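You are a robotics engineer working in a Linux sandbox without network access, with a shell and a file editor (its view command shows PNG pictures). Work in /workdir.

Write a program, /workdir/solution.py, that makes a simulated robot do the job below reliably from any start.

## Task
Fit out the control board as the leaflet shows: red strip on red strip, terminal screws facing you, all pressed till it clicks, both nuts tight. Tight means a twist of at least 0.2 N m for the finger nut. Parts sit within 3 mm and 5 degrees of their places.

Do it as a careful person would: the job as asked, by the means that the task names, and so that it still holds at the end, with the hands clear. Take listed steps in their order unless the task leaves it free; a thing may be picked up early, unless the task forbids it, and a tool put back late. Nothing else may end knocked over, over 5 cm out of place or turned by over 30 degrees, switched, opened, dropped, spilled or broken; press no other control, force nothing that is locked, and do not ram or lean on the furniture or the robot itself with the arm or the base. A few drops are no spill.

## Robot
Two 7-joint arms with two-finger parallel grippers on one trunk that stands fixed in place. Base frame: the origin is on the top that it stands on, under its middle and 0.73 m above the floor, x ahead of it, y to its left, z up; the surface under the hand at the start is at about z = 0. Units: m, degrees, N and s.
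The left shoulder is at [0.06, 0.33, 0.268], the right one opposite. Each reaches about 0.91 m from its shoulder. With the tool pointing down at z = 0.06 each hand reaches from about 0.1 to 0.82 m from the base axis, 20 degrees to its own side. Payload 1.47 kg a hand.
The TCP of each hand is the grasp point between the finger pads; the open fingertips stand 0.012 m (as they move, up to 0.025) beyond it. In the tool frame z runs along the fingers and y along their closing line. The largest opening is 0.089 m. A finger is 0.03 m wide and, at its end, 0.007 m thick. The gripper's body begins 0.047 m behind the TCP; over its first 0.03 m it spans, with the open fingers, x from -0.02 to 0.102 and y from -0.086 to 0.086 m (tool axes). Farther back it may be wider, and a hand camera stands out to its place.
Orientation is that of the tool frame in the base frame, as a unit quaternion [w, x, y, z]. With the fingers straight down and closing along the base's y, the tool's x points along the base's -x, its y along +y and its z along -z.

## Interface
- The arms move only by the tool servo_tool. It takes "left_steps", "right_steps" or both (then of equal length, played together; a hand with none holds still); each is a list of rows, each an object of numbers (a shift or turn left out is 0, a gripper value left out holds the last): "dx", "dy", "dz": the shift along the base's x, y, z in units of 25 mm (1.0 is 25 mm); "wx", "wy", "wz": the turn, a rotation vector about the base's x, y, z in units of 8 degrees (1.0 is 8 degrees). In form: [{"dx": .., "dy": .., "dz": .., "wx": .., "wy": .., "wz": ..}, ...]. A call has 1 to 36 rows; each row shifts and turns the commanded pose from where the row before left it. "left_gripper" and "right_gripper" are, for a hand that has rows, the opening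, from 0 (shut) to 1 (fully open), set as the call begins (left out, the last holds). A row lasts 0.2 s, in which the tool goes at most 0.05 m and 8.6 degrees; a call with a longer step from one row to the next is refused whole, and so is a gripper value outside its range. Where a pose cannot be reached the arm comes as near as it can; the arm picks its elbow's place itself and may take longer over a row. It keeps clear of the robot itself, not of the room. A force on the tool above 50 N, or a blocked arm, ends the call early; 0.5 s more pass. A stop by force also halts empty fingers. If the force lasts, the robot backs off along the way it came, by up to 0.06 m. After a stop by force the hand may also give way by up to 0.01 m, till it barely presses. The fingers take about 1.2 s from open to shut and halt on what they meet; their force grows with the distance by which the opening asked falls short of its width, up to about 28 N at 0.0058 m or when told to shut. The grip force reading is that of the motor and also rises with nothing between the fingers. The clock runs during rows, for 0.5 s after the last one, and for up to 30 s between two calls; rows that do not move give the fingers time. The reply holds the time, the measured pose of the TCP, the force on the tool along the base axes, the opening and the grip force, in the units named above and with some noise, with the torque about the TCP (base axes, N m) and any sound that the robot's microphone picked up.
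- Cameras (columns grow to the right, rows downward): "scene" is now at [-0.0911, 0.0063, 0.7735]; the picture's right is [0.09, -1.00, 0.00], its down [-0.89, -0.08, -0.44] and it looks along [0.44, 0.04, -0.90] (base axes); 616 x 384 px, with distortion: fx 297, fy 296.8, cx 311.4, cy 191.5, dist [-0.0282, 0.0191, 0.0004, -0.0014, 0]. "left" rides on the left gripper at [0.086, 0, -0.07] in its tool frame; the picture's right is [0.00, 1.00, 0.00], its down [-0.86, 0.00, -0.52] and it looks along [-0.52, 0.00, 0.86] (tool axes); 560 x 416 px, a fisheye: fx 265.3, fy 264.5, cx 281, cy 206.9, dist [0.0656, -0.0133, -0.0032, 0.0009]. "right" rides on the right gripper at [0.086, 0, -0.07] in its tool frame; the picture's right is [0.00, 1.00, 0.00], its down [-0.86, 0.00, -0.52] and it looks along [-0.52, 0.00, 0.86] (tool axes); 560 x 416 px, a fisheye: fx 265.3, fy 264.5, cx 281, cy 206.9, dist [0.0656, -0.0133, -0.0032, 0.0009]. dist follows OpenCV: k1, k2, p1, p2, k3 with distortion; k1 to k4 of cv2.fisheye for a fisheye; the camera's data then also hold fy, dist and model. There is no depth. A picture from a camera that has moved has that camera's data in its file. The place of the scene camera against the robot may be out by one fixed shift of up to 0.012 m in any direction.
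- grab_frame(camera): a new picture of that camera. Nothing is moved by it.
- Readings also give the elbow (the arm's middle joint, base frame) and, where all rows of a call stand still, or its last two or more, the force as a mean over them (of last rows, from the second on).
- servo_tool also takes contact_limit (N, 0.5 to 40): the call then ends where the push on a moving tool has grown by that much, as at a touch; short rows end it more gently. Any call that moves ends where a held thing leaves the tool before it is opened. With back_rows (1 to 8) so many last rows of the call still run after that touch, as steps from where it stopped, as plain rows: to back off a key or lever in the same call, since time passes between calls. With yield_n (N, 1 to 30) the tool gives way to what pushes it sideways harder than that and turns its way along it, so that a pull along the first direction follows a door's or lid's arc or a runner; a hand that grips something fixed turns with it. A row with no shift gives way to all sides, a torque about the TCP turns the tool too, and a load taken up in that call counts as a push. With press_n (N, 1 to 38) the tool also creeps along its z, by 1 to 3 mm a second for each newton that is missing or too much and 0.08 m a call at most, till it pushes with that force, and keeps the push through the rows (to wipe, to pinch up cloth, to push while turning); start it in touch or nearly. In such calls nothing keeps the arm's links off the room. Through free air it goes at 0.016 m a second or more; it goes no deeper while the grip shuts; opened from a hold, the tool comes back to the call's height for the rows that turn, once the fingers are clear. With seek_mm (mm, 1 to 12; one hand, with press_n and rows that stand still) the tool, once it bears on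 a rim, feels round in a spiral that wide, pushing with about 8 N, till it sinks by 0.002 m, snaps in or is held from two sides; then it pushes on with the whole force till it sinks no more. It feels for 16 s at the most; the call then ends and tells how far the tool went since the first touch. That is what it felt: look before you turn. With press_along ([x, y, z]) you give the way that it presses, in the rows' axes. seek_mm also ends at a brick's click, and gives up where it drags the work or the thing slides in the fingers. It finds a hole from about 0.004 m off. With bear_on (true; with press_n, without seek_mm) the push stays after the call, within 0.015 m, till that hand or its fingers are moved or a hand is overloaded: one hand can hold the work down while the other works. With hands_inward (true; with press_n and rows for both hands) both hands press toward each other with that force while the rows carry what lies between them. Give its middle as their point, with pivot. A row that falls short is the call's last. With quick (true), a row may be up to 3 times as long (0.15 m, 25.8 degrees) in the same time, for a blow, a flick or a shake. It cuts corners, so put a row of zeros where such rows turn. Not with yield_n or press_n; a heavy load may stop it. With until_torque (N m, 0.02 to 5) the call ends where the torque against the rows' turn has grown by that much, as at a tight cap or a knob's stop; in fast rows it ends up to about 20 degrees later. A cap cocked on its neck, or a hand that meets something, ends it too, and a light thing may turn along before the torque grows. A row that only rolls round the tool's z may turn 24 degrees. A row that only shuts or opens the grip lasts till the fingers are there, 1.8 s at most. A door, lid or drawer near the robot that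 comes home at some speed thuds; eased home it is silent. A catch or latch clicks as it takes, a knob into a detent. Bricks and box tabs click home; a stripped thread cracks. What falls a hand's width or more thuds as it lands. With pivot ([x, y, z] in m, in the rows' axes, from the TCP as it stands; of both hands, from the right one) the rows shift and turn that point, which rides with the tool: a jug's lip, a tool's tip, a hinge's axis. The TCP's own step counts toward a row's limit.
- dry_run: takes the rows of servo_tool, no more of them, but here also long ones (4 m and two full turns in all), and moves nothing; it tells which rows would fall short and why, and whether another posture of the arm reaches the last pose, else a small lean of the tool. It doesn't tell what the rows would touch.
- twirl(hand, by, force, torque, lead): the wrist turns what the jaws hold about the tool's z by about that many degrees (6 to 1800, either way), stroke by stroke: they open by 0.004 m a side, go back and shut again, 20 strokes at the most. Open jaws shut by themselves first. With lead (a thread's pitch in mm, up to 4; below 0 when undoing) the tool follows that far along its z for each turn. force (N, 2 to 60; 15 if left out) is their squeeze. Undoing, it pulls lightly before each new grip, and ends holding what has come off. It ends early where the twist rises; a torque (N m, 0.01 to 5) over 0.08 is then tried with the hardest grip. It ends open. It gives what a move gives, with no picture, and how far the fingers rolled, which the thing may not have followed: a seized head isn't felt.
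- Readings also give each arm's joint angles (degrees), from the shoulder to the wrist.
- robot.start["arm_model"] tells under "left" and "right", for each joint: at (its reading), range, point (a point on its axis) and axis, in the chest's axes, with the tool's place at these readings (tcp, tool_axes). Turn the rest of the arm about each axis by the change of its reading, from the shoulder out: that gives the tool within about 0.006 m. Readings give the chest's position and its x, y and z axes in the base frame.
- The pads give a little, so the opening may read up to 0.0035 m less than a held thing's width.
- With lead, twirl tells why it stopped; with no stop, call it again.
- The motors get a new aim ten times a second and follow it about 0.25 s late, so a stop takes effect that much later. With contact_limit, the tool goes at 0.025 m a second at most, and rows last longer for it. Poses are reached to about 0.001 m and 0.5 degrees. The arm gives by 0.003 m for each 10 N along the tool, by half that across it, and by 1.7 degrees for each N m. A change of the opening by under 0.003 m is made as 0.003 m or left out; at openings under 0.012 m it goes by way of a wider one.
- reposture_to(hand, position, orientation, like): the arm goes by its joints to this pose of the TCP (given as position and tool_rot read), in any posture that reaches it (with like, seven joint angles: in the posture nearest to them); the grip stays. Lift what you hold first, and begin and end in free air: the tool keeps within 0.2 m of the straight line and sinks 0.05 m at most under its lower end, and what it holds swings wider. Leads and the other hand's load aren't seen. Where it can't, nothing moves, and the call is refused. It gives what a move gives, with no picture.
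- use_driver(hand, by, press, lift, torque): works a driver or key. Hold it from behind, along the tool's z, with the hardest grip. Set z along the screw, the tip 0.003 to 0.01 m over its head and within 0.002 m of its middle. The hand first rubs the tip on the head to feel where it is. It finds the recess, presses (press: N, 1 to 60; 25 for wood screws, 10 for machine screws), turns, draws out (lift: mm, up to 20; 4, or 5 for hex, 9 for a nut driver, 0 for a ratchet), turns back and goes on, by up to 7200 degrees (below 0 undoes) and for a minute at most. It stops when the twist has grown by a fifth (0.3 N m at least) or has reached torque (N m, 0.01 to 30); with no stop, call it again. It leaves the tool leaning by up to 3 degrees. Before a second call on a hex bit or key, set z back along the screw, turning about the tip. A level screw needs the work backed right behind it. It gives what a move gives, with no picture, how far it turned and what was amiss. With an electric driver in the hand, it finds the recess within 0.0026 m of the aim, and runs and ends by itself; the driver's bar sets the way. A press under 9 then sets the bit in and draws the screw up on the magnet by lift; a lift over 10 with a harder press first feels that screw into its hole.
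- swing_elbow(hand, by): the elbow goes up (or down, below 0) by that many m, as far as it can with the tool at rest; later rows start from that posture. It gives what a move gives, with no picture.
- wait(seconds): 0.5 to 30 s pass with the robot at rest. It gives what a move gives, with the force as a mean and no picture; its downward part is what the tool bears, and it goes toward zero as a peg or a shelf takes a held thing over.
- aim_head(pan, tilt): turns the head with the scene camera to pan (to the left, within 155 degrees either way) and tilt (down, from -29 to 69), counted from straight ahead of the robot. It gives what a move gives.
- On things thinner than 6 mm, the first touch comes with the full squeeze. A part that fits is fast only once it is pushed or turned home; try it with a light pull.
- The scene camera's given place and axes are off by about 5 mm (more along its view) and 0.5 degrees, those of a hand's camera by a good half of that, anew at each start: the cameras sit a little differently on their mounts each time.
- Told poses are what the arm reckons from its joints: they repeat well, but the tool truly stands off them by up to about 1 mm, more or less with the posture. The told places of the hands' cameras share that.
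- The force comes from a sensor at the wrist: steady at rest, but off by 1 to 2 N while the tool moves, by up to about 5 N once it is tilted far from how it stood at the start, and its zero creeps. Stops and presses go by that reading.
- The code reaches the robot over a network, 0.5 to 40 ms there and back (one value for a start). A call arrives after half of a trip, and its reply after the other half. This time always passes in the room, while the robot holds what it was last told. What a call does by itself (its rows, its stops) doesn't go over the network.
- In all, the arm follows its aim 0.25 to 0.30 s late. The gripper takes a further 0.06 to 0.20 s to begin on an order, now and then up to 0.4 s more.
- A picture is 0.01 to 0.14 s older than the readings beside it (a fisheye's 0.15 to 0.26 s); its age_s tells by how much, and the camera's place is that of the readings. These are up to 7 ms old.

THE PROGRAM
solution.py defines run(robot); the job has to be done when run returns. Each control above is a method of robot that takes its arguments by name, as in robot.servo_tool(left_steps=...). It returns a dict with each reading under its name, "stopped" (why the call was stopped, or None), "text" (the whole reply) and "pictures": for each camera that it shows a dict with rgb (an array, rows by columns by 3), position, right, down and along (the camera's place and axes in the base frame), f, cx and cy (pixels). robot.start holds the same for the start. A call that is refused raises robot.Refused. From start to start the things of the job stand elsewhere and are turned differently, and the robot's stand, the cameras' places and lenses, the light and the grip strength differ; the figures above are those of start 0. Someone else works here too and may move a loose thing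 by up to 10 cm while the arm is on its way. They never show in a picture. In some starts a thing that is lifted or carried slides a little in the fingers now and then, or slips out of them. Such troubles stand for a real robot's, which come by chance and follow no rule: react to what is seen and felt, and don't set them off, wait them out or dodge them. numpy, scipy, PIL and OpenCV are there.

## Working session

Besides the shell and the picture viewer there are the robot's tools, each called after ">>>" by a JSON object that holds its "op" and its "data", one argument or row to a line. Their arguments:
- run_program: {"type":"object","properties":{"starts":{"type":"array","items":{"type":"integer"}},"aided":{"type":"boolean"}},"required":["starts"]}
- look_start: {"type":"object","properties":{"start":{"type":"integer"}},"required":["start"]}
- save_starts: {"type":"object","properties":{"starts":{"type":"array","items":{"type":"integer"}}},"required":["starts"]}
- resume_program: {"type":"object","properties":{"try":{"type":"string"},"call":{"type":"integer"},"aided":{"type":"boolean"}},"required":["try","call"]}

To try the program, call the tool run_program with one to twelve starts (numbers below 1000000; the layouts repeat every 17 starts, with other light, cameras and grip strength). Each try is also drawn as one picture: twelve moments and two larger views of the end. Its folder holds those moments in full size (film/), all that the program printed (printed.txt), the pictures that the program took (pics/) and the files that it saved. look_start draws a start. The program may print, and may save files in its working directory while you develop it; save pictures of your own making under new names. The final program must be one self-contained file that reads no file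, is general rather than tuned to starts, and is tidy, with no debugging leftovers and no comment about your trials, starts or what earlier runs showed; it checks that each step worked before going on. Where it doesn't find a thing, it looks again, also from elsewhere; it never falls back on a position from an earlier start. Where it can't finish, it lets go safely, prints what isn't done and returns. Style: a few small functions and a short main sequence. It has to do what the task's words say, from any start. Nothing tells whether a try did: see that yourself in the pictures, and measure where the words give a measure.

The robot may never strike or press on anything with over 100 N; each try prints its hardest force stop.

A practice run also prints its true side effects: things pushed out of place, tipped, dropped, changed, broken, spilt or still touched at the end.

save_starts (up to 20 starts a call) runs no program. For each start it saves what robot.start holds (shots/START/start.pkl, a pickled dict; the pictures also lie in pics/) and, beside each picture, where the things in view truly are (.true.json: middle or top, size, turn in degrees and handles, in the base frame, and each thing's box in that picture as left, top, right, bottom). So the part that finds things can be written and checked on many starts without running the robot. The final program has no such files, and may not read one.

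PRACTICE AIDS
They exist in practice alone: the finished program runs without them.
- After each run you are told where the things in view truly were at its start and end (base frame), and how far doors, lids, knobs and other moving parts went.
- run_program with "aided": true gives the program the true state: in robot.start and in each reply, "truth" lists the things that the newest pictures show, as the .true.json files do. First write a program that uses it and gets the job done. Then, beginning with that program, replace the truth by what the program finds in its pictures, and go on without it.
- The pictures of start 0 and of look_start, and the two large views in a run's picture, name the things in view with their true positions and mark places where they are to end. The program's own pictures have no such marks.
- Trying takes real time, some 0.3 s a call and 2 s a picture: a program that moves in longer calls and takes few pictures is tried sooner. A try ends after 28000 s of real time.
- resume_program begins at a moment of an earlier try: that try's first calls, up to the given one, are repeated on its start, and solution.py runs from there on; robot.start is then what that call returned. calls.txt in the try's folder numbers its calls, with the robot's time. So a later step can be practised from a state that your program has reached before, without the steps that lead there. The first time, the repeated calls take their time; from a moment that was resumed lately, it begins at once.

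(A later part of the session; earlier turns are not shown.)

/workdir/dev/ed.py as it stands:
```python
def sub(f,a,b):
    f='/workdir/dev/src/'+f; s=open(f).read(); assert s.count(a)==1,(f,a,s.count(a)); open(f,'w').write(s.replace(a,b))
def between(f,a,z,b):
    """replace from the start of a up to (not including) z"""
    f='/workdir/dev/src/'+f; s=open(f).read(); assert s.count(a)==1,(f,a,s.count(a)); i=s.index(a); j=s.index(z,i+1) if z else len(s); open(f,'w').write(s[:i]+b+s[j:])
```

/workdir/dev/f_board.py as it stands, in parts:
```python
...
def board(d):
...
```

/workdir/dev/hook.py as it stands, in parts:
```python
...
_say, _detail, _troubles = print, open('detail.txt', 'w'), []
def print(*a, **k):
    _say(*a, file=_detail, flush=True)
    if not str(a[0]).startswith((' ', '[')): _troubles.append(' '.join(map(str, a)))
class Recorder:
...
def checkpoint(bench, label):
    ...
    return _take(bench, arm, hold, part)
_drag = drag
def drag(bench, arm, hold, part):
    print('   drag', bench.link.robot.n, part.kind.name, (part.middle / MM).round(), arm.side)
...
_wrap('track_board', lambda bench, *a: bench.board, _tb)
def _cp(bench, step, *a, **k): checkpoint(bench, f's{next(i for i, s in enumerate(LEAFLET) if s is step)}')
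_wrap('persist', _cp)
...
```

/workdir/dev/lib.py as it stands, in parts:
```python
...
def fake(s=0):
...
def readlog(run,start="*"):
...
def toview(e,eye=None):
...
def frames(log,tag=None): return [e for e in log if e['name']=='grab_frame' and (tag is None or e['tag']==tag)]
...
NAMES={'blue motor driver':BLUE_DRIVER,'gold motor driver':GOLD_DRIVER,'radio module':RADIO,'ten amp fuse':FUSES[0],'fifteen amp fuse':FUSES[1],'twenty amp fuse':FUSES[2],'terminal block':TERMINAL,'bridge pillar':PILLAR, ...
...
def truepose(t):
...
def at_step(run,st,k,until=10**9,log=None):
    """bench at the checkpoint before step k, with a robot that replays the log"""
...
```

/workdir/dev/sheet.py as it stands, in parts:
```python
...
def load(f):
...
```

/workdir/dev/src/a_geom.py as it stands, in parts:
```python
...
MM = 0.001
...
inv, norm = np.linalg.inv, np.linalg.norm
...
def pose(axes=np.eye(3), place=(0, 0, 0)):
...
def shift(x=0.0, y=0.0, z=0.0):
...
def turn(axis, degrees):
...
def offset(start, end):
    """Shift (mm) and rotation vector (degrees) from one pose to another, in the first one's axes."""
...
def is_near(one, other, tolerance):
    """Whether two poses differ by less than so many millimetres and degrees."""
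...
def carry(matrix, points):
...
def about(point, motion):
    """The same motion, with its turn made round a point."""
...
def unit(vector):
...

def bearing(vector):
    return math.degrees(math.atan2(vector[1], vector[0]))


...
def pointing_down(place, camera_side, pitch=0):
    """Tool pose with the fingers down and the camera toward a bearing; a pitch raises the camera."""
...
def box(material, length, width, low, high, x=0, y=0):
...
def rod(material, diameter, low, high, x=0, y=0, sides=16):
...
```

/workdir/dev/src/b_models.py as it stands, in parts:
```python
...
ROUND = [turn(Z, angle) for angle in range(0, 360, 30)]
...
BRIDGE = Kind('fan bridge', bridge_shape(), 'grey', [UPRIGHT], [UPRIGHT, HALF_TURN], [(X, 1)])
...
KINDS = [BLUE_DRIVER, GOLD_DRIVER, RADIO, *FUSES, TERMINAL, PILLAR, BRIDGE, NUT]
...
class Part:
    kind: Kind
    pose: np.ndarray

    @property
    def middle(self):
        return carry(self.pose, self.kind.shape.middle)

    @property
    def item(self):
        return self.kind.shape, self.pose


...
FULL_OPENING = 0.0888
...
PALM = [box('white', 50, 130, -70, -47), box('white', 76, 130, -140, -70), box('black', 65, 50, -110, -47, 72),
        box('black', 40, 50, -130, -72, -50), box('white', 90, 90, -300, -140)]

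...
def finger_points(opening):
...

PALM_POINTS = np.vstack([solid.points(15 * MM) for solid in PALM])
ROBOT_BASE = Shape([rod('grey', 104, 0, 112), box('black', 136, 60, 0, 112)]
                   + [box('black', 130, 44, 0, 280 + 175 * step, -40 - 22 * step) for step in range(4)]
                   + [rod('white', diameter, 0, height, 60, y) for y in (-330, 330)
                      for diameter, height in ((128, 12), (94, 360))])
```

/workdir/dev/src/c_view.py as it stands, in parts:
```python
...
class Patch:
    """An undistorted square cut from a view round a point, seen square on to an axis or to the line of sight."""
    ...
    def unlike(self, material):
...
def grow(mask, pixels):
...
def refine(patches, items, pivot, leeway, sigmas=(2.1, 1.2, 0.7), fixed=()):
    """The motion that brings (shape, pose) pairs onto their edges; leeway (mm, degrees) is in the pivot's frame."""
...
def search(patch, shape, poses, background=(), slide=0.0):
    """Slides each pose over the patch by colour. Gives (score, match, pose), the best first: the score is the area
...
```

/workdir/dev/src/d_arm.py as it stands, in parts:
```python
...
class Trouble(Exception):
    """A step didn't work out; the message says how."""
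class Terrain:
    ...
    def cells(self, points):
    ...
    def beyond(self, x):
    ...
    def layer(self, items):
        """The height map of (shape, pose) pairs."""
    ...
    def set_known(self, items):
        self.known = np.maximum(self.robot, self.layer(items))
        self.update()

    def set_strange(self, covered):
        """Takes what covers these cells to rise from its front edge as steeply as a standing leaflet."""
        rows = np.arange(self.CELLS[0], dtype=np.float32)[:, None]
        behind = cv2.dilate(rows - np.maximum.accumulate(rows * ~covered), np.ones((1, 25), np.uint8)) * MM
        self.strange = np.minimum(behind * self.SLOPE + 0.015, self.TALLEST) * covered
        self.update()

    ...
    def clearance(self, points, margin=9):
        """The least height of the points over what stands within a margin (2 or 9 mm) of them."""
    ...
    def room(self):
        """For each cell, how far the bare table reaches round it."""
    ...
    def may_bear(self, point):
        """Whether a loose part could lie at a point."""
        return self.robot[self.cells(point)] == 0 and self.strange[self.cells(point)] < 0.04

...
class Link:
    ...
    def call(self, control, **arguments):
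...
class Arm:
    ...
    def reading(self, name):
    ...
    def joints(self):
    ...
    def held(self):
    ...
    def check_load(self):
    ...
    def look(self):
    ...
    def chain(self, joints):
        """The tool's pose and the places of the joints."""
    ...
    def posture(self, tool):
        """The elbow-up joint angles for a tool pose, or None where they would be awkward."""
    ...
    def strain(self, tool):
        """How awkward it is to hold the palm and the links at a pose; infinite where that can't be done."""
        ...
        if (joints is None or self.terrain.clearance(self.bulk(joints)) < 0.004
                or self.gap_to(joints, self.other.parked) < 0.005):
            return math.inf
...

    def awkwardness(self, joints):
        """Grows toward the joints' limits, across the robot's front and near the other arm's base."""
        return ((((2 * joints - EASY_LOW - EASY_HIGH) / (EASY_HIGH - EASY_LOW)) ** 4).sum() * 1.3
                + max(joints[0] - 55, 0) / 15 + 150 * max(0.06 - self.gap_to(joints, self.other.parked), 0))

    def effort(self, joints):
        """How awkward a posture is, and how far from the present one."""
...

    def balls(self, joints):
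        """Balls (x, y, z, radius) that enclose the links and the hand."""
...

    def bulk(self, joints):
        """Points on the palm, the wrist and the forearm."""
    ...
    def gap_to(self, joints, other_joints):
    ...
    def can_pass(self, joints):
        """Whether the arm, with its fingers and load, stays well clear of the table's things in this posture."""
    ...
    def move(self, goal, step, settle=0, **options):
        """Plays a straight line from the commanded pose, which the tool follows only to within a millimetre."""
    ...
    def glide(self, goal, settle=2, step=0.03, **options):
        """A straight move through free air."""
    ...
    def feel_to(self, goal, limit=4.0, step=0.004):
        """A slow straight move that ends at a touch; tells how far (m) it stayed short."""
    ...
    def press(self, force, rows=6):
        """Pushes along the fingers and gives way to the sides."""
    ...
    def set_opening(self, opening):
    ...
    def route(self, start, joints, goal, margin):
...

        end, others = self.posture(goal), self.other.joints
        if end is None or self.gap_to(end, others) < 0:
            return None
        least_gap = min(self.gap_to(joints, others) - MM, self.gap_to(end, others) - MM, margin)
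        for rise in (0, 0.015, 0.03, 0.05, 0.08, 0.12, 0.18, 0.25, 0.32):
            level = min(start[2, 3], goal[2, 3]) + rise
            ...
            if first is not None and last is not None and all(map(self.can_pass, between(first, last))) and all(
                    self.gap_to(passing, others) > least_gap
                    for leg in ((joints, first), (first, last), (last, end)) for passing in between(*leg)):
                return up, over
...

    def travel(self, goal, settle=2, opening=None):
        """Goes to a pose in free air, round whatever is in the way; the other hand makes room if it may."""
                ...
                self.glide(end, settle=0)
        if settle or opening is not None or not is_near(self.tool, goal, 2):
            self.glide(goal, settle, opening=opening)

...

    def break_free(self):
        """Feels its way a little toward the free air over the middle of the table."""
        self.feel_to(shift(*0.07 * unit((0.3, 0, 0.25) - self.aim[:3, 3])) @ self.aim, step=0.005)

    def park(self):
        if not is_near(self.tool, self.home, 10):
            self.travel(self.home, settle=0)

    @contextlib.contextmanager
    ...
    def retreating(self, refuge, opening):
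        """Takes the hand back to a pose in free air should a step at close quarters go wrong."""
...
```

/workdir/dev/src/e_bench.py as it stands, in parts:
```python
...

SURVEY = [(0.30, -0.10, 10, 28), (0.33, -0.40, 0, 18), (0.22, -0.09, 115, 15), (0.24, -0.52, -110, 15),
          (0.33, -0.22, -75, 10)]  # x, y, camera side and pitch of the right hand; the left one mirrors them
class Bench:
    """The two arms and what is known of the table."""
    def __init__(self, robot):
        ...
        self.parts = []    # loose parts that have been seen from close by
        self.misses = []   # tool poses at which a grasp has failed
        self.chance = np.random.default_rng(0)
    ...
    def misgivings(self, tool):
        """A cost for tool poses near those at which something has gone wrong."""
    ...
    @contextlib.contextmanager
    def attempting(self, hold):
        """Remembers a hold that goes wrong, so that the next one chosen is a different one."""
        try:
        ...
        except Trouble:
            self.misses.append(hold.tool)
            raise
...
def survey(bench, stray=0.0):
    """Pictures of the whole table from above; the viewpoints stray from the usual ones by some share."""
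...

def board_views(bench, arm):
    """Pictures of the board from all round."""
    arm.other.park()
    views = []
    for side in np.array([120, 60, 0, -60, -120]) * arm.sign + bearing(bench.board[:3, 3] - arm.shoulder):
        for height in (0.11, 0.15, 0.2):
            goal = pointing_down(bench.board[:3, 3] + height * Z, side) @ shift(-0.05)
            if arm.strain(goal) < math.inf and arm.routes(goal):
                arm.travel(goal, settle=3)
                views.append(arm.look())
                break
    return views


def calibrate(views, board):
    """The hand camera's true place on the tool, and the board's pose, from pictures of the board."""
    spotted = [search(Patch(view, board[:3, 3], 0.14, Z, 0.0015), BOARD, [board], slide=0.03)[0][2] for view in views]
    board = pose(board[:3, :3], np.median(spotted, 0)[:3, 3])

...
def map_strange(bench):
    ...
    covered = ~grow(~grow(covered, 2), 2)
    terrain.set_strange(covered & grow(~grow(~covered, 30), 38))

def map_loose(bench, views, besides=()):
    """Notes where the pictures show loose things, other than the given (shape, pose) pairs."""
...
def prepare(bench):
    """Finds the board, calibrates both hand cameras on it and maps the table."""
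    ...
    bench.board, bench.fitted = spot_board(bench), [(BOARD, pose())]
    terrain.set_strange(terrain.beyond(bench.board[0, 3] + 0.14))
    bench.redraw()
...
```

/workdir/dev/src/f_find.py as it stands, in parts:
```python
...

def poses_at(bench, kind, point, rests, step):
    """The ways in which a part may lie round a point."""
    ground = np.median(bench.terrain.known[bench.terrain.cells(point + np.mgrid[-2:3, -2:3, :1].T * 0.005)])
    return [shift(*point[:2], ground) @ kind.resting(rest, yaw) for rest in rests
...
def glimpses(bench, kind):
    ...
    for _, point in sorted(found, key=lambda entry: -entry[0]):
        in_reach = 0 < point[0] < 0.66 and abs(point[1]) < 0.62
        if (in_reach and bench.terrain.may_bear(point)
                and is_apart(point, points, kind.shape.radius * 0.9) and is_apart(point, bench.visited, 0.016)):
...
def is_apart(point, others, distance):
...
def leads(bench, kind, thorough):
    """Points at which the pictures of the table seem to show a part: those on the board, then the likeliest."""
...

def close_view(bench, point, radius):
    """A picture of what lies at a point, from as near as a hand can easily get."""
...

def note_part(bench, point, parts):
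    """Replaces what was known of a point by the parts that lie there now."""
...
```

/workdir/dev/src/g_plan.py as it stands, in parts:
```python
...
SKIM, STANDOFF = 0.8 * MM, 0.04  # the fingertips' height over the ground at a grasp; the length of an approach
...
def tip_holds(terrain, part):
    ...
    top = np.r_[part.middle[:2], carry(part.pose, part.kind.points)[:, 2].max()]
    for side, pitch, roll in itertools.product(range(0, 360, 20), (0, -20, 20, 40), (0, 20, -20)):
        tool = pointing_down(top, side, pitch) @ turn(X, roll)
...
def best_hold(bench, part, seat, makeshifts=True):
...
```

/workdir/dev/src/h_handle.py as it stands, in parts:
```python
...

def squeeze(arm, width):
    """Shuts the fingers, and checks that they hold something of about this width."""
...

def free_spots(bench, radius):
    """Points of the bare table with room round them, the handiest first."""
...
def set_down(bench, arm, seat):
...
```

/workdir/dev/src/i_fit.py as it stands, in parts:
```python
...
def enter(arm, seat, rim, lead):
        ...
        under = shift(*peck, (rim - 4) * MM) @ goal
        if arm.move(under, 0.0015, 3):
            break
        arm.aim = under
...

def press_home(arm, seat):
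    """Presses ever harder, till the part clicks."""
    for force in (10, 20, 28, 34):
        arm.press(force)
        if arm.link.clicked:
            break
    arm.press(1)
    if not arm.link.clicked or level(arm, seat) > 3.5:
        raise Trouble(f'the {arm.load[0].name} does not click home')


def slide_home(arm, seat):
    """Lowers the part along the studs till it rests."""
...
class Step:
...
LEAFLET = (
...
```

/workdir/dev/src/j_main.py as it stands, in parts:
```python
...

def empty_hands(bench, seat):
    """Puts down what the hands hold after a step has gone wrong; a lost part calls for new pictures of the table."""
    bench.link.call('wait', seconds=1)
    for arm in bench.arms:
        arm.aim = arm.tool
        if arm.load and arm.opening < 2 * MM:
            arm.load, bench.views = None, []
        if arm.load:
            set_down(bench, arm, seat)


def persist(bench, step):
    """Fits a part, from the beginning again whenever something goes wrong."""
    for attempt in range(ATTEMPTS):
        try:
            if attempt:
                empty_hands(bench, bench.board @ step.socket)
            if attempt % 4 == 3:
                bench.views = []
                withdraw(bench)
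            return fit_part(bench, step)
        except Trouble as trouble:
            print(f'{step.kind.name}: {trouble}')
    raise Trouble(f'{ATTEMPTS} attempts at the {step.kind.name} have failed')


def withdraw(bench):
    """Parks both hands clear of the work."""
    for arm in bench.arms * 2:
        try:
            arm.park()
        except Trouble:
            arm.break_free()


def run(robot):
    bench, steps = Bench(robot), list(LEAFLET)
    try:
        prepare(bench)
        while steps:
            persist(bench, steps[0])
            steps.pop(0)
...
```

View /workdir/v/a.png

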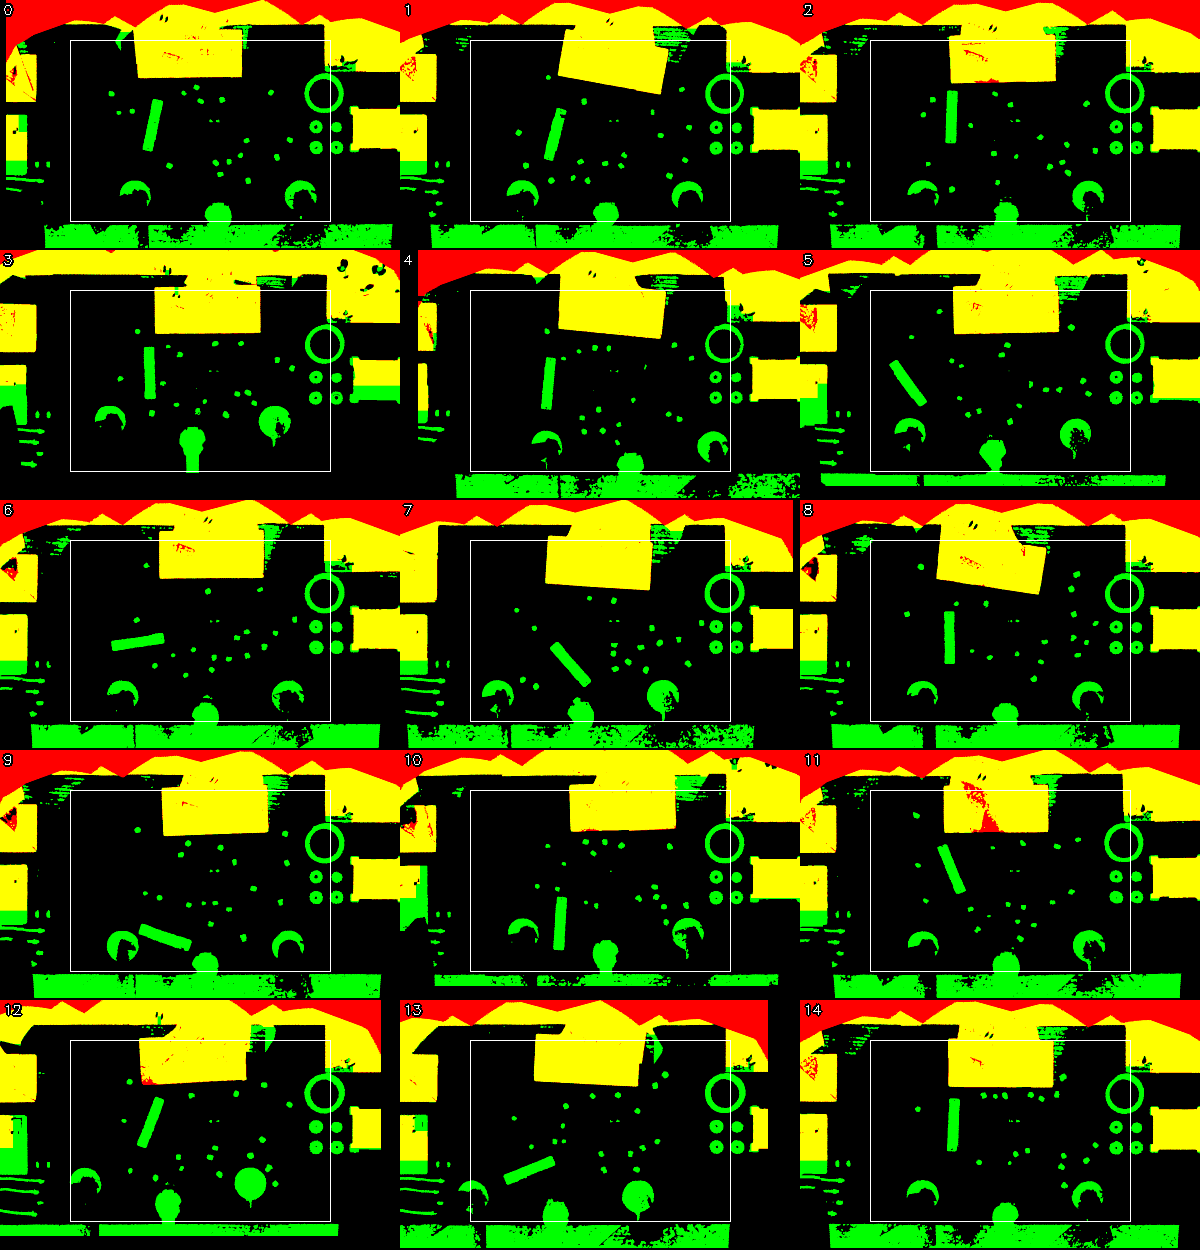

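```bash
cd /workdir/dev; export OMP_NUM_THREADS=1 OPENBLAS_NUM_THREADS=1; cp -r src old/src_run20; cat > /tmp/e.py <<'E'
from ed import *
sub('a_geom.py','''def bearing(vector):''','''def distance_to(points, start, end):
    """The least distance of some points from a line segment."""
    share = np.clip((points - start) @ (end - start) / norm(end - start) ** 2, 0, 1)
    return norm(points - start - share[:, None] * (end - start), axis=1).min()


def bearing(vector):''')
sub('b_models.py',"box('white', 90, 90, -300, -140)]","rod('white', 88, -300, -140, sides=8)]")
sub('b_models.py','''PALM_POINTS = np.vstack([solid.points(15 * MM) for solid in PALM])''','''PALM_POINTS = np.vstack([solid.points(15 * MM) for solid in PALM[:-1]]
                        + [np.linspace(*np.split(PALM[-1].corners, 2), 9).reshape(-1, 3)])''')
sub('b_models.py','''[rod('white', diameter, 0, height, 60, y) for y in (-330, 330)
                      for diameter, height in ((128, 12), (94, 360))])''','''[rod('white', diameter, 0, height, x, y) for y in (-330, 330)
                      for diameter, height, x in ((154, 60, 68), (94, 360, 60))])''')
sub('d_arm.py','''        self.known = np.maximum(self.robot, self.layer(items))
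''','''        self.ground = self.layer(items)
        self.known = np.maximum(self.robot, self.ground)
''')
sub('d_arm.py','''    def set_strange(self, covered):
        """Takes what covers these cells to rise from its front edge as steeply as a standing leaflet."""''','''    def set_strange(self, covered, wall=1.0):
        """Takes what covers these cells to rise as steeply as a standing leaflet; a wall stands beyond some x."""''')
sub('d_arm.py','''self.strange = np.minimum(behind * self.SLOPE + 0.015, self.TALLEST) * covered
''','''self.strange = np.minimum(behind * self.SLOPE + 0.015, self.TALLEST) * covered + self.beyond(wall)
''')
sub('d_arm.py','''return self.robot[self.cells(point)] == 0 and''','''return self.robot[self.cells(point)] < 0.1 and''')
sub('d_arm.py','''                or self.gap_to(joints, self.other.parked) < 0.005):''','''                or self.gap_to(joints, self.other.parked) < 0.005 or self.room(joints) < -0.012):''')
sub('d_arm.py','''"""Grows toward the joints' limits, across the robot's front and near the other arm's base."""''','''"""Grows toward the joints' limits, across the robot's front and near the arms' bases."""''')
sub('d_arm.py','''150 * max(0.06 - self.gap_to(joints, self.other.parked), 0))''','''600 * max(0.012 - self.room(joints), 0))''')
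sub('d_arm.py','''    def balls(self, joints):''','''    def room(self, joints, opening=0.02):
        """How much more than the room that it needs the hand has beside the arms' bases and shoulders."""
        points = carry(self.chain(joints)[0], np.vstack([PALM_POINTS, finger_points(round(opening, 3))[::7]]))
        spare = []
        for arm, swing, needs in ((self, joints[0], (0.075, 0.08)), (self.other, self.other.parked[0], (0.082, 0.095))):
            hinge, top = turn(Z, swing * arm.sign)[:3, 1] * 0.05, arm.shoulder
            spare += [distance_to(points, top * (1, 1, 0) + 0.012 * X, top) - needs[0],
                      distance_to(points, top - hinge, top + hinge) - needs[1]]
        return min(spare)

    def balls(self, joints):''')
sub('d_arm.py','''        end, others = self.posture(goal), self.other.joints
        if end is None or self.gap_to(end, others) < 0:
            return None
        least_gap = min(self.gap_to(joints, others) - MM, self.gap_to(end, others) - MM, margin)
''','''        def gaps(posture):
            return np.array([self.gap_to(posture, self.other.joints), 3 * self.room(posture, self.opening)])

        end = self.posture(goal)
        if end is None or gaps(end)[0] < 0:
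            return None
        least_gaps = np.minimum(np.minimum(gaps(joints), gaps(end)) - 3 * MM, margin)
''')
sub('d_arm.py','''self.gap_to(passing, others) > least_gap
''','''(gaps(passing) > least_gaps).all()
''')
sub('d_arm.py','''    def travel(self, goal, settle=2, opening=None):''','''    def travel(self, goal, settle=2):''')
sub('d_arm.py','''        if settle or opening is not None or not is_near(self.tool, goal, 2):
            self.glide(goal, settle, opening=opening)''','''        if settle or not is_near(self.tool, goal, 2):
            self.glide(goal, settle)''')
# bench
sub('e_bench.py','''SURVEY = [''','''WORK_AREA = (0.385, 0.52)  # how far from the board's middle the table and its free part reach
SURVEY = [''')
sub('e_bench.py','''    terrain.set_strange(covered & grow(~grow(~covered, 30), 38))''','''    large = np.uint8(covered & grow(~grow(~covered, 30), 38))
    terrain.set_strange(cv2.morphologyEx(large, cv2.MORPH_CLOSE, np.ones((81, 1), np.uint8)) > 0,
                        bench.board[0, 3] + WORK_AREA[0])''')
sub('e_bench.py','''    terrain.set_strange(terrain.beyond(bench.board[0, 3] + 0.14))''','''    terrain.set_strange(terrain.beyond(bench.board[0, 3] + 0.14), bench.board[0, 3] + WORK_AREA[0])''')
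sub('f_find.py','bench.terrain.known[bench','bench.terrain.ground[bench')
sub('f_find.py','''        in_reach = 0 < point[0] < 0.66 and abs(point[1]) < 0.62
        if (in_reach and bench.terrain.may_bear(point)''','''        if ((np.abs(point - bench.board[:3, 3])[:2] < WORK_AREA).all() and bench.terrain.may_bear(point)''')
E
PYTHONPATH=. python /tmp/e.py; cat > t_dry5.py <<'E'
from lib import *
B=pickle.load(open('/workdir/v/bound.pkl','rb')); L,R=fake()
for fam in ('own','other'):
    for why in ('body','other'):
        g=[R.room(b['joints'],.0888)*1000 for b in B if b['fam']==fam and why in b['why']]
        if g: print(fam,why,len(g),np.percentile(g,[0,10,25,50,75,90,97,100]).round())
b=[b for b in B if b['fam']=='trunk']; print('trunk',np.percentile([R.terrain.clearance(np.vstack([R.bulk(x['joints']),carry(x['tool'],finger_points(.089))])) for x in b],[0,10,25,50,75,90,97,100]))
for st,n in ((13,393),(10,668),(13,381),(13,531)):
    r=[e for e in readlog(20,st) if e['name']!='note' and e['n']==n][0]['reply']; print(st,n,R.room(r['right_joint angles'],r['right_opening']))
# refused repostures
for run,sts in ((20,range(6,15)),(21,range(4))):
  for st in sts:
    out=[]
    for e in readlog(run,st):
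        if e['name']=='note': continue
        if 'refused' in e['reply'] and e['name']=='reposture_to':
            a=R if e['args']['hand']=='right' else L; j=np.array(e['args']['like']); o=last[a.side+'_opening']
            out.append((round(a.room(j,o)*1000),round(a.gap_to(j,last[a.other.side+'_joint angles'])*1000)))
        elif 'time_s' in e['reply'] and 'left_opening' in e['reply']: last=e['reply']
    print(run,st,out)
t=time.time(); [R.awkwardness(B[0]['joints']) for _ in range(1000)]; print(time.time()-t)
E
python t_dry5.py
```

```text
own body 241 [-60. -29. -21. -15.  -6.  -0.   2.   5.]
other body 87 [-41. -33. -28. -21. -13.  -7.  -5.  -4.]
other other 166 [-55. -30. -23. -11.  -4.   2.  19.  43.]
trunk [-0.746 -0.556 -0.507 -0.362 -0.206 -0.151 -0.086 -0.07 ]
13 393 -0.0012385958275726583
10 668 -0.004106874648871869
13 381 0.0006980292525122084
13 531 -0.007388965666344713
20 6 [(220, 288), (99, 130), (153, 76), (-12, 45), (-13, 39), (-12, 50), (-12, 49), (-16, 40), (-11, 51), (-16, 32), (-16, 36), (-16, 37), (-11, 32), (-18, 7)]
20 7 [(-11, 56), (190, 8), (-22, 17), (-22, 17), (-17, 20), (-19, 19)]
20 8 []
20 9 []
20 10 [(188, 256), (86, 322), (-30, 32), (-5, 324)]
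20 11 [(3, 55), (121, 479)]
20 12 [(217, 281), (-6, 222), (-6, 48)]
20 13 [(-6, 429), (-4, 449), (-13, 444)]
20 14 [(51, 121), (148, 201), (238, 318)]
21 0 [(-13, 38), (-31, 12), (-40, 22)]
21 1 [(-5, 52), (-8, 39), (-19, 6), (-32, 11), (-18, 34)]
21 2 [(-34, 23), (-14, 16)]
21 3 [(-20, 35), (-14, 42), (-26, 22), (-38, 9)]
0.35491347312927246
```

```bash
cd /workdir/dev; export OMP_NUM_THREADS=1 OPENBLAS_NUM_THREADS=1; cat > /tmp/e.py <<'E'
from ed import *
sub('b_models.py','''    pose: np.ndarray

    @property
    def middle(self):''','''    pose: np.ndarray
    score: float = 0.0  # how much of the pictures (mm2) it explains

    def lies_like(self, other):
        return self.kind is other.kind and any(norm(offset(self.pose @ twin, other.pose)[3:]) < 35
                                               for twin in self.kind.twins)

    @property
    def middle(self):''')
between('f_find.py','def close_view(','def note_part(','''def close_view(bench, point, radius, along=0 * X):
    """A picture of what lies at a point, from as near as a hand can easily get, and along some line if it can."""
    options = []
    for arm, distance, side, pitch in itertools.product(bench.arms, (0.06, 0.09, 0.13, 0.2), range(0, 360, 30),
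                                                        (0, 20, -20, 40)):
        tool = pointing_down(point, side, pitch) @ shift(-0.035, 0, -max(distance, radius * 1.2))
        joints = arm.posture(tool)
        if joints is not None:
            cost = 30 * distance + abs(pitch) / 40 - 12 * abs(unit((tool @ arm.eye)[:3, 3] - point) @ along)
            options.append((cost + arm.effort(joints) + bench.misgivings(tool) + bench.chance.random() / 2,
                            arm, tool, joints))
    for _, arm, tool, joints in sorted(options, key=lambda option: option[0]):
        sight = np.linspace(point + 0.012 * Z, (tool @ arm.eye)[:3, 3], 30)[3:]
        if arm.can_pass(joints) and arm.room(joints, FULL_OPENING) > 0.005 and bench.terrain.clearance(sight, 2) > 0:
            with contextlib.suppress(Trouble), bench.attempting(tool):
                arm.travel(tool, settle=0)
                arm.glide(tool, opening=FULL_OPENING)
                return arm.look()
    raise Trouble('no hand gets near enough to look')


def guesses_at(bench, view, point, wanted):
    """The likeliest readings of what lies at a point, each either way round, among the parts whose colour shows."""
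    radius, found = max(wanted.shape.radius, 0.018), []
    patch, core = (Patch(view, point, size, Z, radius / 22) for size in (radius * 1.8, radius * 0.9))
    for kind in KINDS:
        if kind is wanted or BRIDGE not in (kind, wanted) and np.mean(core.unlike(kind.colour) < 0.3) > 0.02:
            for rest in kind.rests:
                poses = poses_at(bench, kind, point, [rest], 5 if kind is BRIDGE else 20)
                results = search(patch, kind.shape, poses, bench.fixed, radius * 0.55)
                turned = [result for result in results if norm(offset(results[0][2], result[2])[3:]) > 130]
                found += [Part(kind, placed, score) for score, _, placed in results[:1] + turned[:1]]
    return sorted(found, key=lambda part: -part.score)[:8]


def identify(bench, views, guesses):
    """Fits each guess to the pictures. Gives the different ones that match the latest picture, the best first."""
    point, radius = guesses[0].middle, max(guesses[0].kind.shape.radius * 1.1, 0.024)
    patches = [Patch(view, point, radius, pitch=radius / 90) for view in views]
    leeway = (3, 3, 0.5, 2, 2, 10) if len(views) == 1 else (3, 3, 1.5, 5, 5, 10)
    found = []
    for guess in guesses:
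        motion, gain = refine(patches, [guess.item], shift(*guess.middle), leeway, fixed=bench.fixed)
        scores, matches = zip(*(search(patch, guess.kind.shape, [motion @ guess.pose], bench.fixed)[0][:2]
                                for patch in patches))
        if matches[-1] > 0.35 and scores[-1] > 15:
            found.append(Part(guess.kind, motion @ guess.pose, sum(scores) + 0.5 * gain * (patches[0].pitch / MM) ** 2))
            found[-1].match, found[-1].gain = matches[-1], 0.5 * gain * (patches[0].pitch / MM) ** 2
    found.sort(key=lambda part: -part.score)
    return [part for rank, part in enumerate(found) if not any(map(part.lies_like, found[:rank]))]


def study(bench, point, kind):
    """Looks closely at what lies at a point, and along its axes too while two readings of it fit alike."""
    views = [close_view(bench, point, kind.shape.radius)]
    guesses = identify(bench, views, guesses_at(bench, views[0], point, kind))
    for axis in range(3):
        rivals = [guess for guess in guesses if guess.score > guesses[0].score - DOUBT]
        if len(rivals) > 1 and any(rival.kind is kind for rival in rivals) and abs(rivals[0].pose[2, axis]) < 0.7:
            views.append(close_view(bench, rivals[0].middle, kind.shape.radius, rivals[0].pose[:3, axis]))
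            guesses = identify(bench, views, guesses[:4])
    note_part(bench, point, guesses[:1])
    return views, guesses


def find(bench, kind):
    """Looks for a loose part, over the whole table again if need be. Gives close pictures and their readings."""
    for sweep in range(4):
        if sweep or not bench.views:
            survey(bench, stray=min(sweep / 2, 1))
            map_loose(bench, bench.views)
        known, tried = [part.middle for part in bench.parts if part.kind is kind], []
        for point in itertools.chain(known, (point for thorough in (False, True)[:1 + (sweep > 0)]
                                             for point in leads(bench, kind, thorough)[:4])):
            if is_apart(point, tried, 0.012):
                tried.append(point)
                with contextlib.suppress(Trouble):
                    views, guesses = study(bench, point, kind)
                    if guesses and guesses[0].kind is kind:
                        return views, guesses
    raise Trouble(f'no loose {kind.name} is to be found')


''')
sub('f_find.py','''def poses_at(''','''DOUBT = 20  # mm2: readings of a part whose scores differ by less are not told apart


def poses_at(''')
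sub('e_bench.py','''    def attempting(self, hold):
        """Remembers a hold that goes wrong, so that the next one chosen is a different one."""''','''    def attempting(self, tool):
        """Remembers a tool pose at which something goes wrong, so that the next one chosen is a different one."""''')
sub('e_bench.py','self.misses.append(hold.tool)','self.misses.append(tool)')
sub('e_bench.py','# tool poses at which a grasp has failed','# tool poses at which something has gone wrong')
E
PYTHONPATH=. python /tmp/e.py; cat > t_id.py <<'E'
from lib import *
LAY=pickle.load(open('/workdir/v/layouts.pkl','rb')); out=[]
for rs in sys.argv[2:]:
    run,st=map(int,rs.split(':')); log=readlog(run,st)
    ks=sorted(int(f.split('_s')[-1][:-4]) for f in glob.glob(f'/workdir/runs/{run:03d}_start{st}/cp_s*.pkl'))
    ns=[pickle.loads(zlib.decompress(open(f'/workdir/runs/{run:03d}_start{st}/cp_s{k}.pkl','rb').read()))['n'] for k in ks]+[10**9]
    for k in ks:
        b=at_step(run,st,k,log=log); eye={a.side:a.eye for a in b.arms}; kind=LEAFLET[k].kind
        for e in [e for e in frames(log) if ns[k]<e['n']<=ns[k+1] and 'close_view' in e['stack']][:14]:
            v=toview(e,eye); o=carry(v.tool,(.035,0,0)); pt=o-v.tool[:3,2]*(o[2]-.007)/v.tool[2,2]; t=time.time()
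            g=identify(b,[v],guesses_at(b,v,pt,kind)); rec=dict(run=run,st=st,k=k,n=e['n'],want=kind.name,pt=pt,cpu=time.time()-t,g=[(p.kind.name,p.pose,p.score,p.match,p.gain) for p in g],truth=None,ok=None)
            c=g[0].middle if g else pt
            T=[x for x in v.truth or [] if x['name'] in NAMES and norm((np.array(x['centre'])-c)[:2])<.012]
            if T:
                x=min(T,key=lambda x:norm(np.array(x['centre'])-c)); rec['truth']=NAMES[x['name']].name; rec['T']=x
                if g and any(norm(np.array(y['centre'])-x['centre'])<.0015 for y in LAY[st]): rec['ok']=g[0].lies_like(Part(NAMES[x['name']],truepose(x)))
            out.append(rec)
    pickle.dump(out,open(sys.argv[1],'wb'))
E
nohup python t_id.py ../v/id_a.pkl 20:7 20:13 20:14 20:6 18:0 18:1 18:2 20:8 > /tmp/ida.txt 2>&1 &
nohup python t_id.py ../v/id_b.pkl 20:9 20:10 20:11 20:12 18:3 18:4 18:5 > /tmp/idb.txt 2>&1 &
sleep 20; cat /tmp/id?.txt
```

```text
(no output)
```

```bash
cd /workdir/dev; export OMP_NUM_THREADS=1 OPENBLAS_NUM_THREADS=1; cat > /tmp/e.py <<'E'
from ed import *
between('h_handle.py','def squeeze(','def free_spots(','''def squeeze(arm, width, leeway=2.5 * MM):
    """Shuts the fingers, and checks that they hold something of this width, or within a leeway under it."""
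    arm.set_opening(0)
    if not max(width - leeway, 2 * MM) < arm.opening < width + 2.5 * MM:
        raise Trouble(f'the {arm.side} fingers shut to {arm.opening / MM:.1f} mm, not to {width / MM:.1f} mm')


def aim(bench, kind, seat):
    """Brings a hand over a loose part and looks again until it is sure of it. Gives the arm, the hold and the part."""
    studied, guesses = find(bench, kind)
    views = studied
    for _ in range(4):
        part = guesses[0]
        map_loose(bench, views, [part.item])
        plan = best_hold(bench, part, seat)
        if plan is None:
            note_part(bench, part.middle, [])
            raise Trouble(f'no hand can get hold of the {kind.name}')
        arm, hold = plan
        over, wide = shift(z=STANDOFF) @ hold.tool, min(hold.width + 0.035, FULL_OPENING)
        with bench.attempting(hold.tool):
            arm.set_opening(wide if arm.room(arm.posture(over), wide) > 0.008 else hold.opening)
            arm.travel(over)
        views = [*studied, arm.look()]
        guesses = identify(bench, views, guesses[:3])
        note_part(bench, part.middle, guesses[:1])
        if not guesses or guesses[0].kind is not kind:
            raise Trouble(f'the {kind.name} is no longer where it was seen')
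        seen = guesses[0]
        change = min((offset(part.pose, seen.pose @ twin) for twin in kind.twins), key=norm)
        spin = 0 if kind.twins is ROUND and part.pose[2, 2] ** 2 > 0.9 else (part.pose[:3, :3] @ change[3:])[2]
        if norm(seen.middle - part.middle) < 2 * MM and abs(spin) < 5 and norm(change[3:]) < 16:
            motion = shift(*(seen.middle - part.middle)[:2]) @ about(part.middle, turn(Z, spin))
            hold.tool = motion @ hold.tool
            return arm, hold, Part(kind, motion @ part.pose)
    raise Trouble(f'the pictures of the {kind.name} do not agree')


def take(bench, arm, hold, part):
    """Lowers the fingers round a part, grips it and lifts it, gently at first."""
    with bench.attempting(hold.tool), arm.retreating(shift(z=STANDOFF) @ hold.tool, hold.opening):
        arm.glide(shift(z=STANDOFF * 0.7) @ hold.tool, opening=hold.opening)
        if arm.feel_to(hold.tool) > 2 * MM:
            raise Trouble(f'the fingers met something on their way to the {part.kind.name}')
        squeeze(arm, hold.width, hold.width / 2 if hold.purpose == 'move' else 2.5 * MM)
        grip = inv(pose(hold.tool[:3, :3], arm.tool[:3, 3])) @ part.pose
        note_part(bench, part.middle, [])
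        if arm.move(shift(z=0.009) @ arm.aim, 0.003, contact_limit=8 + np.clip(arm.reading('ft_force')[2], 0, 25)):
            bench.views = []
            raise Trouble(f'the {part.kind.name} does not come up')
        arm.load, arm.lying = (part.kind, shift(y=-carry(grip, part.kind.shape.middle)[1]) @ grip), part.pose
        arm.glide(shift(z=STANDOFF - 0.004) @ arm.aim, settle=0, step=0.012)
        arm.check_load()


''')
sub('g_plan.py','(0, -20, 20, 40), (0, 20, -20))','(0, -20, 20, 40, 55), (0, 20, -20, 38, -38))')
between('d_arm.py','    def break_free(','    def park(','''    def break_free(self):
        """Feels its way a little toward the free air over the middle of the table, and off the arms' bases."""
        place = self.aim[:3, 3]
        away = min(((place - arm.shoulder) * (1, 1, 0) for arm in (self, self.other)), key=norm)
        way = unit((0.3, 0, 0.3) - place) + (norm(away) < 0.2) * (unit(away) + 0.5 * Z)
        self.feel_to(shift(*0.07 * unit(way)) @ self.aim, step=0.005)

''')
between('i_fit.py','def press_home(','def slide_home(','''def press_home(arm, seat):
    """Presses ever harder, easing off once in between, till the part clicks or slides off its socket."""
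    for force in (10, 20, 28, 1, 22, 34):
        arm.press(force)
        if arm.link.clicked or norm((arm.held.pose - seat)[:2, 3]) > 3.5 * MM:
            break
    arm.press(1)
    if not arm.link.clicked:
        raise Trouble(f'the {arm.load[0].name} does not click home')


''')
sub('i_fit.py','''        if arm.move(under, 0.0015, 3):
            break''','''        if arm.move(under, 0.0015, 3) and not arm.link.clicked:
            break''')
between('e_bench.py','def board_views(','def calibrate(','''def board_views(bench, arm):
    """Pictures of the board from all round."""
    arm.other.park()
    views = []
    for side in np.array([120, 60, 0, -60, -120]) * arm.sign + bearing(bench.board[:3, 3] - arm.shoulder):
        for height in (0.11, 0.15, 0.2):
            goal = pointing_down(bench.board[:3, 3] + height * Z, side) @ shift(-0.05)
            if arm.strain(goal) < 10:
                with contextlib.suppress(Trouble):
                    arm.travel(goal, settle=3)
                    views.append(arm.look())
                    break
    if len(views) < 2:
        raise Trouble(f'the {arm.side} hand cannot look at the board')
    return views


''')
between('j_main.py','def empty_hands(',None,'''def empty_hands(bench, seat):
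    """Puts down what the hands hold after a step has gone wrong; a lost part calls for new pictures of the table."""
    bench.link.call('wait', seconds=1)
    for arm in bench.arms:
        arm.aim = arm.tool
        if arm.room(arm.joints, arm.opening) < 0.005:
            arm.break_free()
        if arm.load and arm.opening < 2 * MM:
            arm.load, bench.views = None, []
        if arm.load:
            set_down(bench, arm, seat)


def persist(bench, step):
    """Fits a part, from the beginning again whenever something goes wrong."""
    for attempt in range(ATTEMPTS):
        try:
            if attempt:
                empty_hands(bench, bench.ready and bench.board @ step.socket or None)
            if attempt % 4 == 3:
                bench.views = []
                withdraw(bench)
            if not bench.ready:
                prepare(bench)
            return fit_part(bench, step)
        except Exception as trouble:
            print(f'{step.kind.name}: {trouble}')
    raise Trouble(f'{ATTEMPTS} attempts at the {step.kind.name} have failed')


def withdraw(bench):
    """Parks both hands clear of the work."""
    for arm in bench.arms * 2:
        try:
            arm.park()
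        except Trouble:
            arm.break_free()


def run(robot):
    bench, steps = Bench(robot), list(LEAFLET)
    try:
        prepare(bench)
        while steps:
            persist(bench, steps[0])
            steps.pop(0)
    except Trouble as trouble:
        print(f'Stopped: {trouble}. Not fitted: {", ".join(step.kind.name for step in steps)}.')
        with contextlib.suppress(Trouble):
            empty_hands(bench, None)
    withdraw(bench)
''')
between('j_main.py','def persist(','def withdraw(','''def persist(bench, task, step=None):
    """Does a task, from the beginning again whenever something goes wrong."""
    name = step.kind.name if step else 'survey of the table'
    for attempt in range(ATTEMPTS):
        try:
            if attempt:
                empty_hands(bench, step and bench.board @ step.socket)
            if attempt % 4 == 3:
                bench.views = []
                withdraw(bench)
            return task()
        except Exception as trouble:
            print(f'{name}: {trouble}')
    raise Trouble(f'{ATTEMPTS} attempts at the {name} have failed')


''')
sub('j_main.py','''        prepare(bench)
        while steps:
            persist(bench, steps[0])''','''        persist(bench, lambda: prepare(bench))
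        while steps:
            persist(bench, lambda: fit_part(bench, steps[0]), steps[0])''')
s=open('hook.py').read()
s=s.replace("""def _cp(bench, step, *a, **k): checkpoint(""","""def _cp(bench, task, step=None): step and checkpoint(""")
s=s.replace("""    if not str(a[0]).startswith((' ', '[')): _troubles""","""    if _sys.exc_info()[0] not in (None, Trouble): _say('  ', __import__('traceback').format_exc().replace('\\n', '\\n   '), file=_detail, flush=True); a = ('BUG', *a)
    if not str(a[0]).startswith((' ', '[')): _troubles""")
s=s.replace("""_drag = drag
""","""_study = study
def study(bench, point, kind):
    views, g = _study(bench, point, kind)
    print('   study', bench.link.robot.n, kind.name, (point / MM).round(), 'views', len(views), [(p.kind.name[:6], round(p.score), round(float(p.match), 2)) for p in g[:3]])
    return views, g
_drag = drag
""")
open('hook.py','w').write(s)
E
PYTHONPATH=. python /tmp/e.py; cat src/j_main.py | head -45; cat /tmp/id?.txt; ls -la ../v/id_?.pkl
```

```text
# ---------------------------------------------------------------- the job

ATTEMPTS = 14


def empty_hands(bench, seat):
    """Puts down what the hands hold after a step has gone wrong; a lost part calls for new pictures of the table."""
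    bench.link.call('wait', seconds=1)
    for arm in bench.arms:
        arm.aim = arm.tool
        if arm.room(arm.joints, arm.opening) < 0.005:
            arm.break_free()
        if arm.load and arm.opening < 2 * MM:
            arm.load, bench.views = None, []
        if arm.load:
            set_down(bench, arm, seat)


def persist(bench, task, step=None):
    """Does a task, from the beginning again whenever something goes wrong."""
    name = step.kind.name if step else 'survey of the table'
    for attempt in range(ATTEMPTS):
        try:
            if attempt:
                empty_hands(bench, step and bench.board @ step.socket)
            if attempt % 4 == 3:
                bench.views = []
                withdraw(bench)
            return task()
        except Exception as trouble:
            print(f'{name}: {trouble}')
    raise Trouble(f'{ATTEMPTS} attempts at the {name} have failed')


def withdraw(bench):
    """Parks both hands clear of the work."""
    for arm in bench.arms * 2:
        try:
            arm.park()
        except Trouble:
            arm.break_free()


-rw-r--r-- 1 agent agent 30565 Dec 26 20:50 ../v/id_b.pkl
```

```bash
cd /workdir/dev; export OMP_NUM_THREADS=1 OPENBLAS_NUM_THREADS=1; cat > /tmp/e.py <<'E'
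from ed import *
sub('h_handle.py','''        note_part(bench, part.middle, [])
        if arm.move(shift(z=0.009) @ arm.aim, 0.003, contact_limit=8 + np.clip(arm.reading('ft_force')[2], 0, 25)):
            bench.views = []
            raise''','''        if arm.move(shift(z=0.009) @ arm.aim, 0.003, contact_limit=8 + np.clip(arm.reading('ft_force')[2], 0, 25)):
            note_part(bench, part.middle, [part] if arm.opening < 2 * MM else [])
            raise''')
sub('h_handle.py','''step=0.012)
        arm.check_load()


''','''step=0.012)
        arm.check_load()
    note_part(bench, part.middle, [])


''')
E
PYTHONPATH=. python /tmp/e.py; sleep 560; python -c "
import pickle
for f in 'ab':
    d=pickle.load(open(f'/workdir/v/id_{f}.pkl','rb')); print(len(d),d[-1]['run'],d[-1]['st'],sum(x['cpu'] for x in d)/len(d))"
```

```text
156 20 6 3.7120104982302737
143 18 4 3.8155961070027384
```

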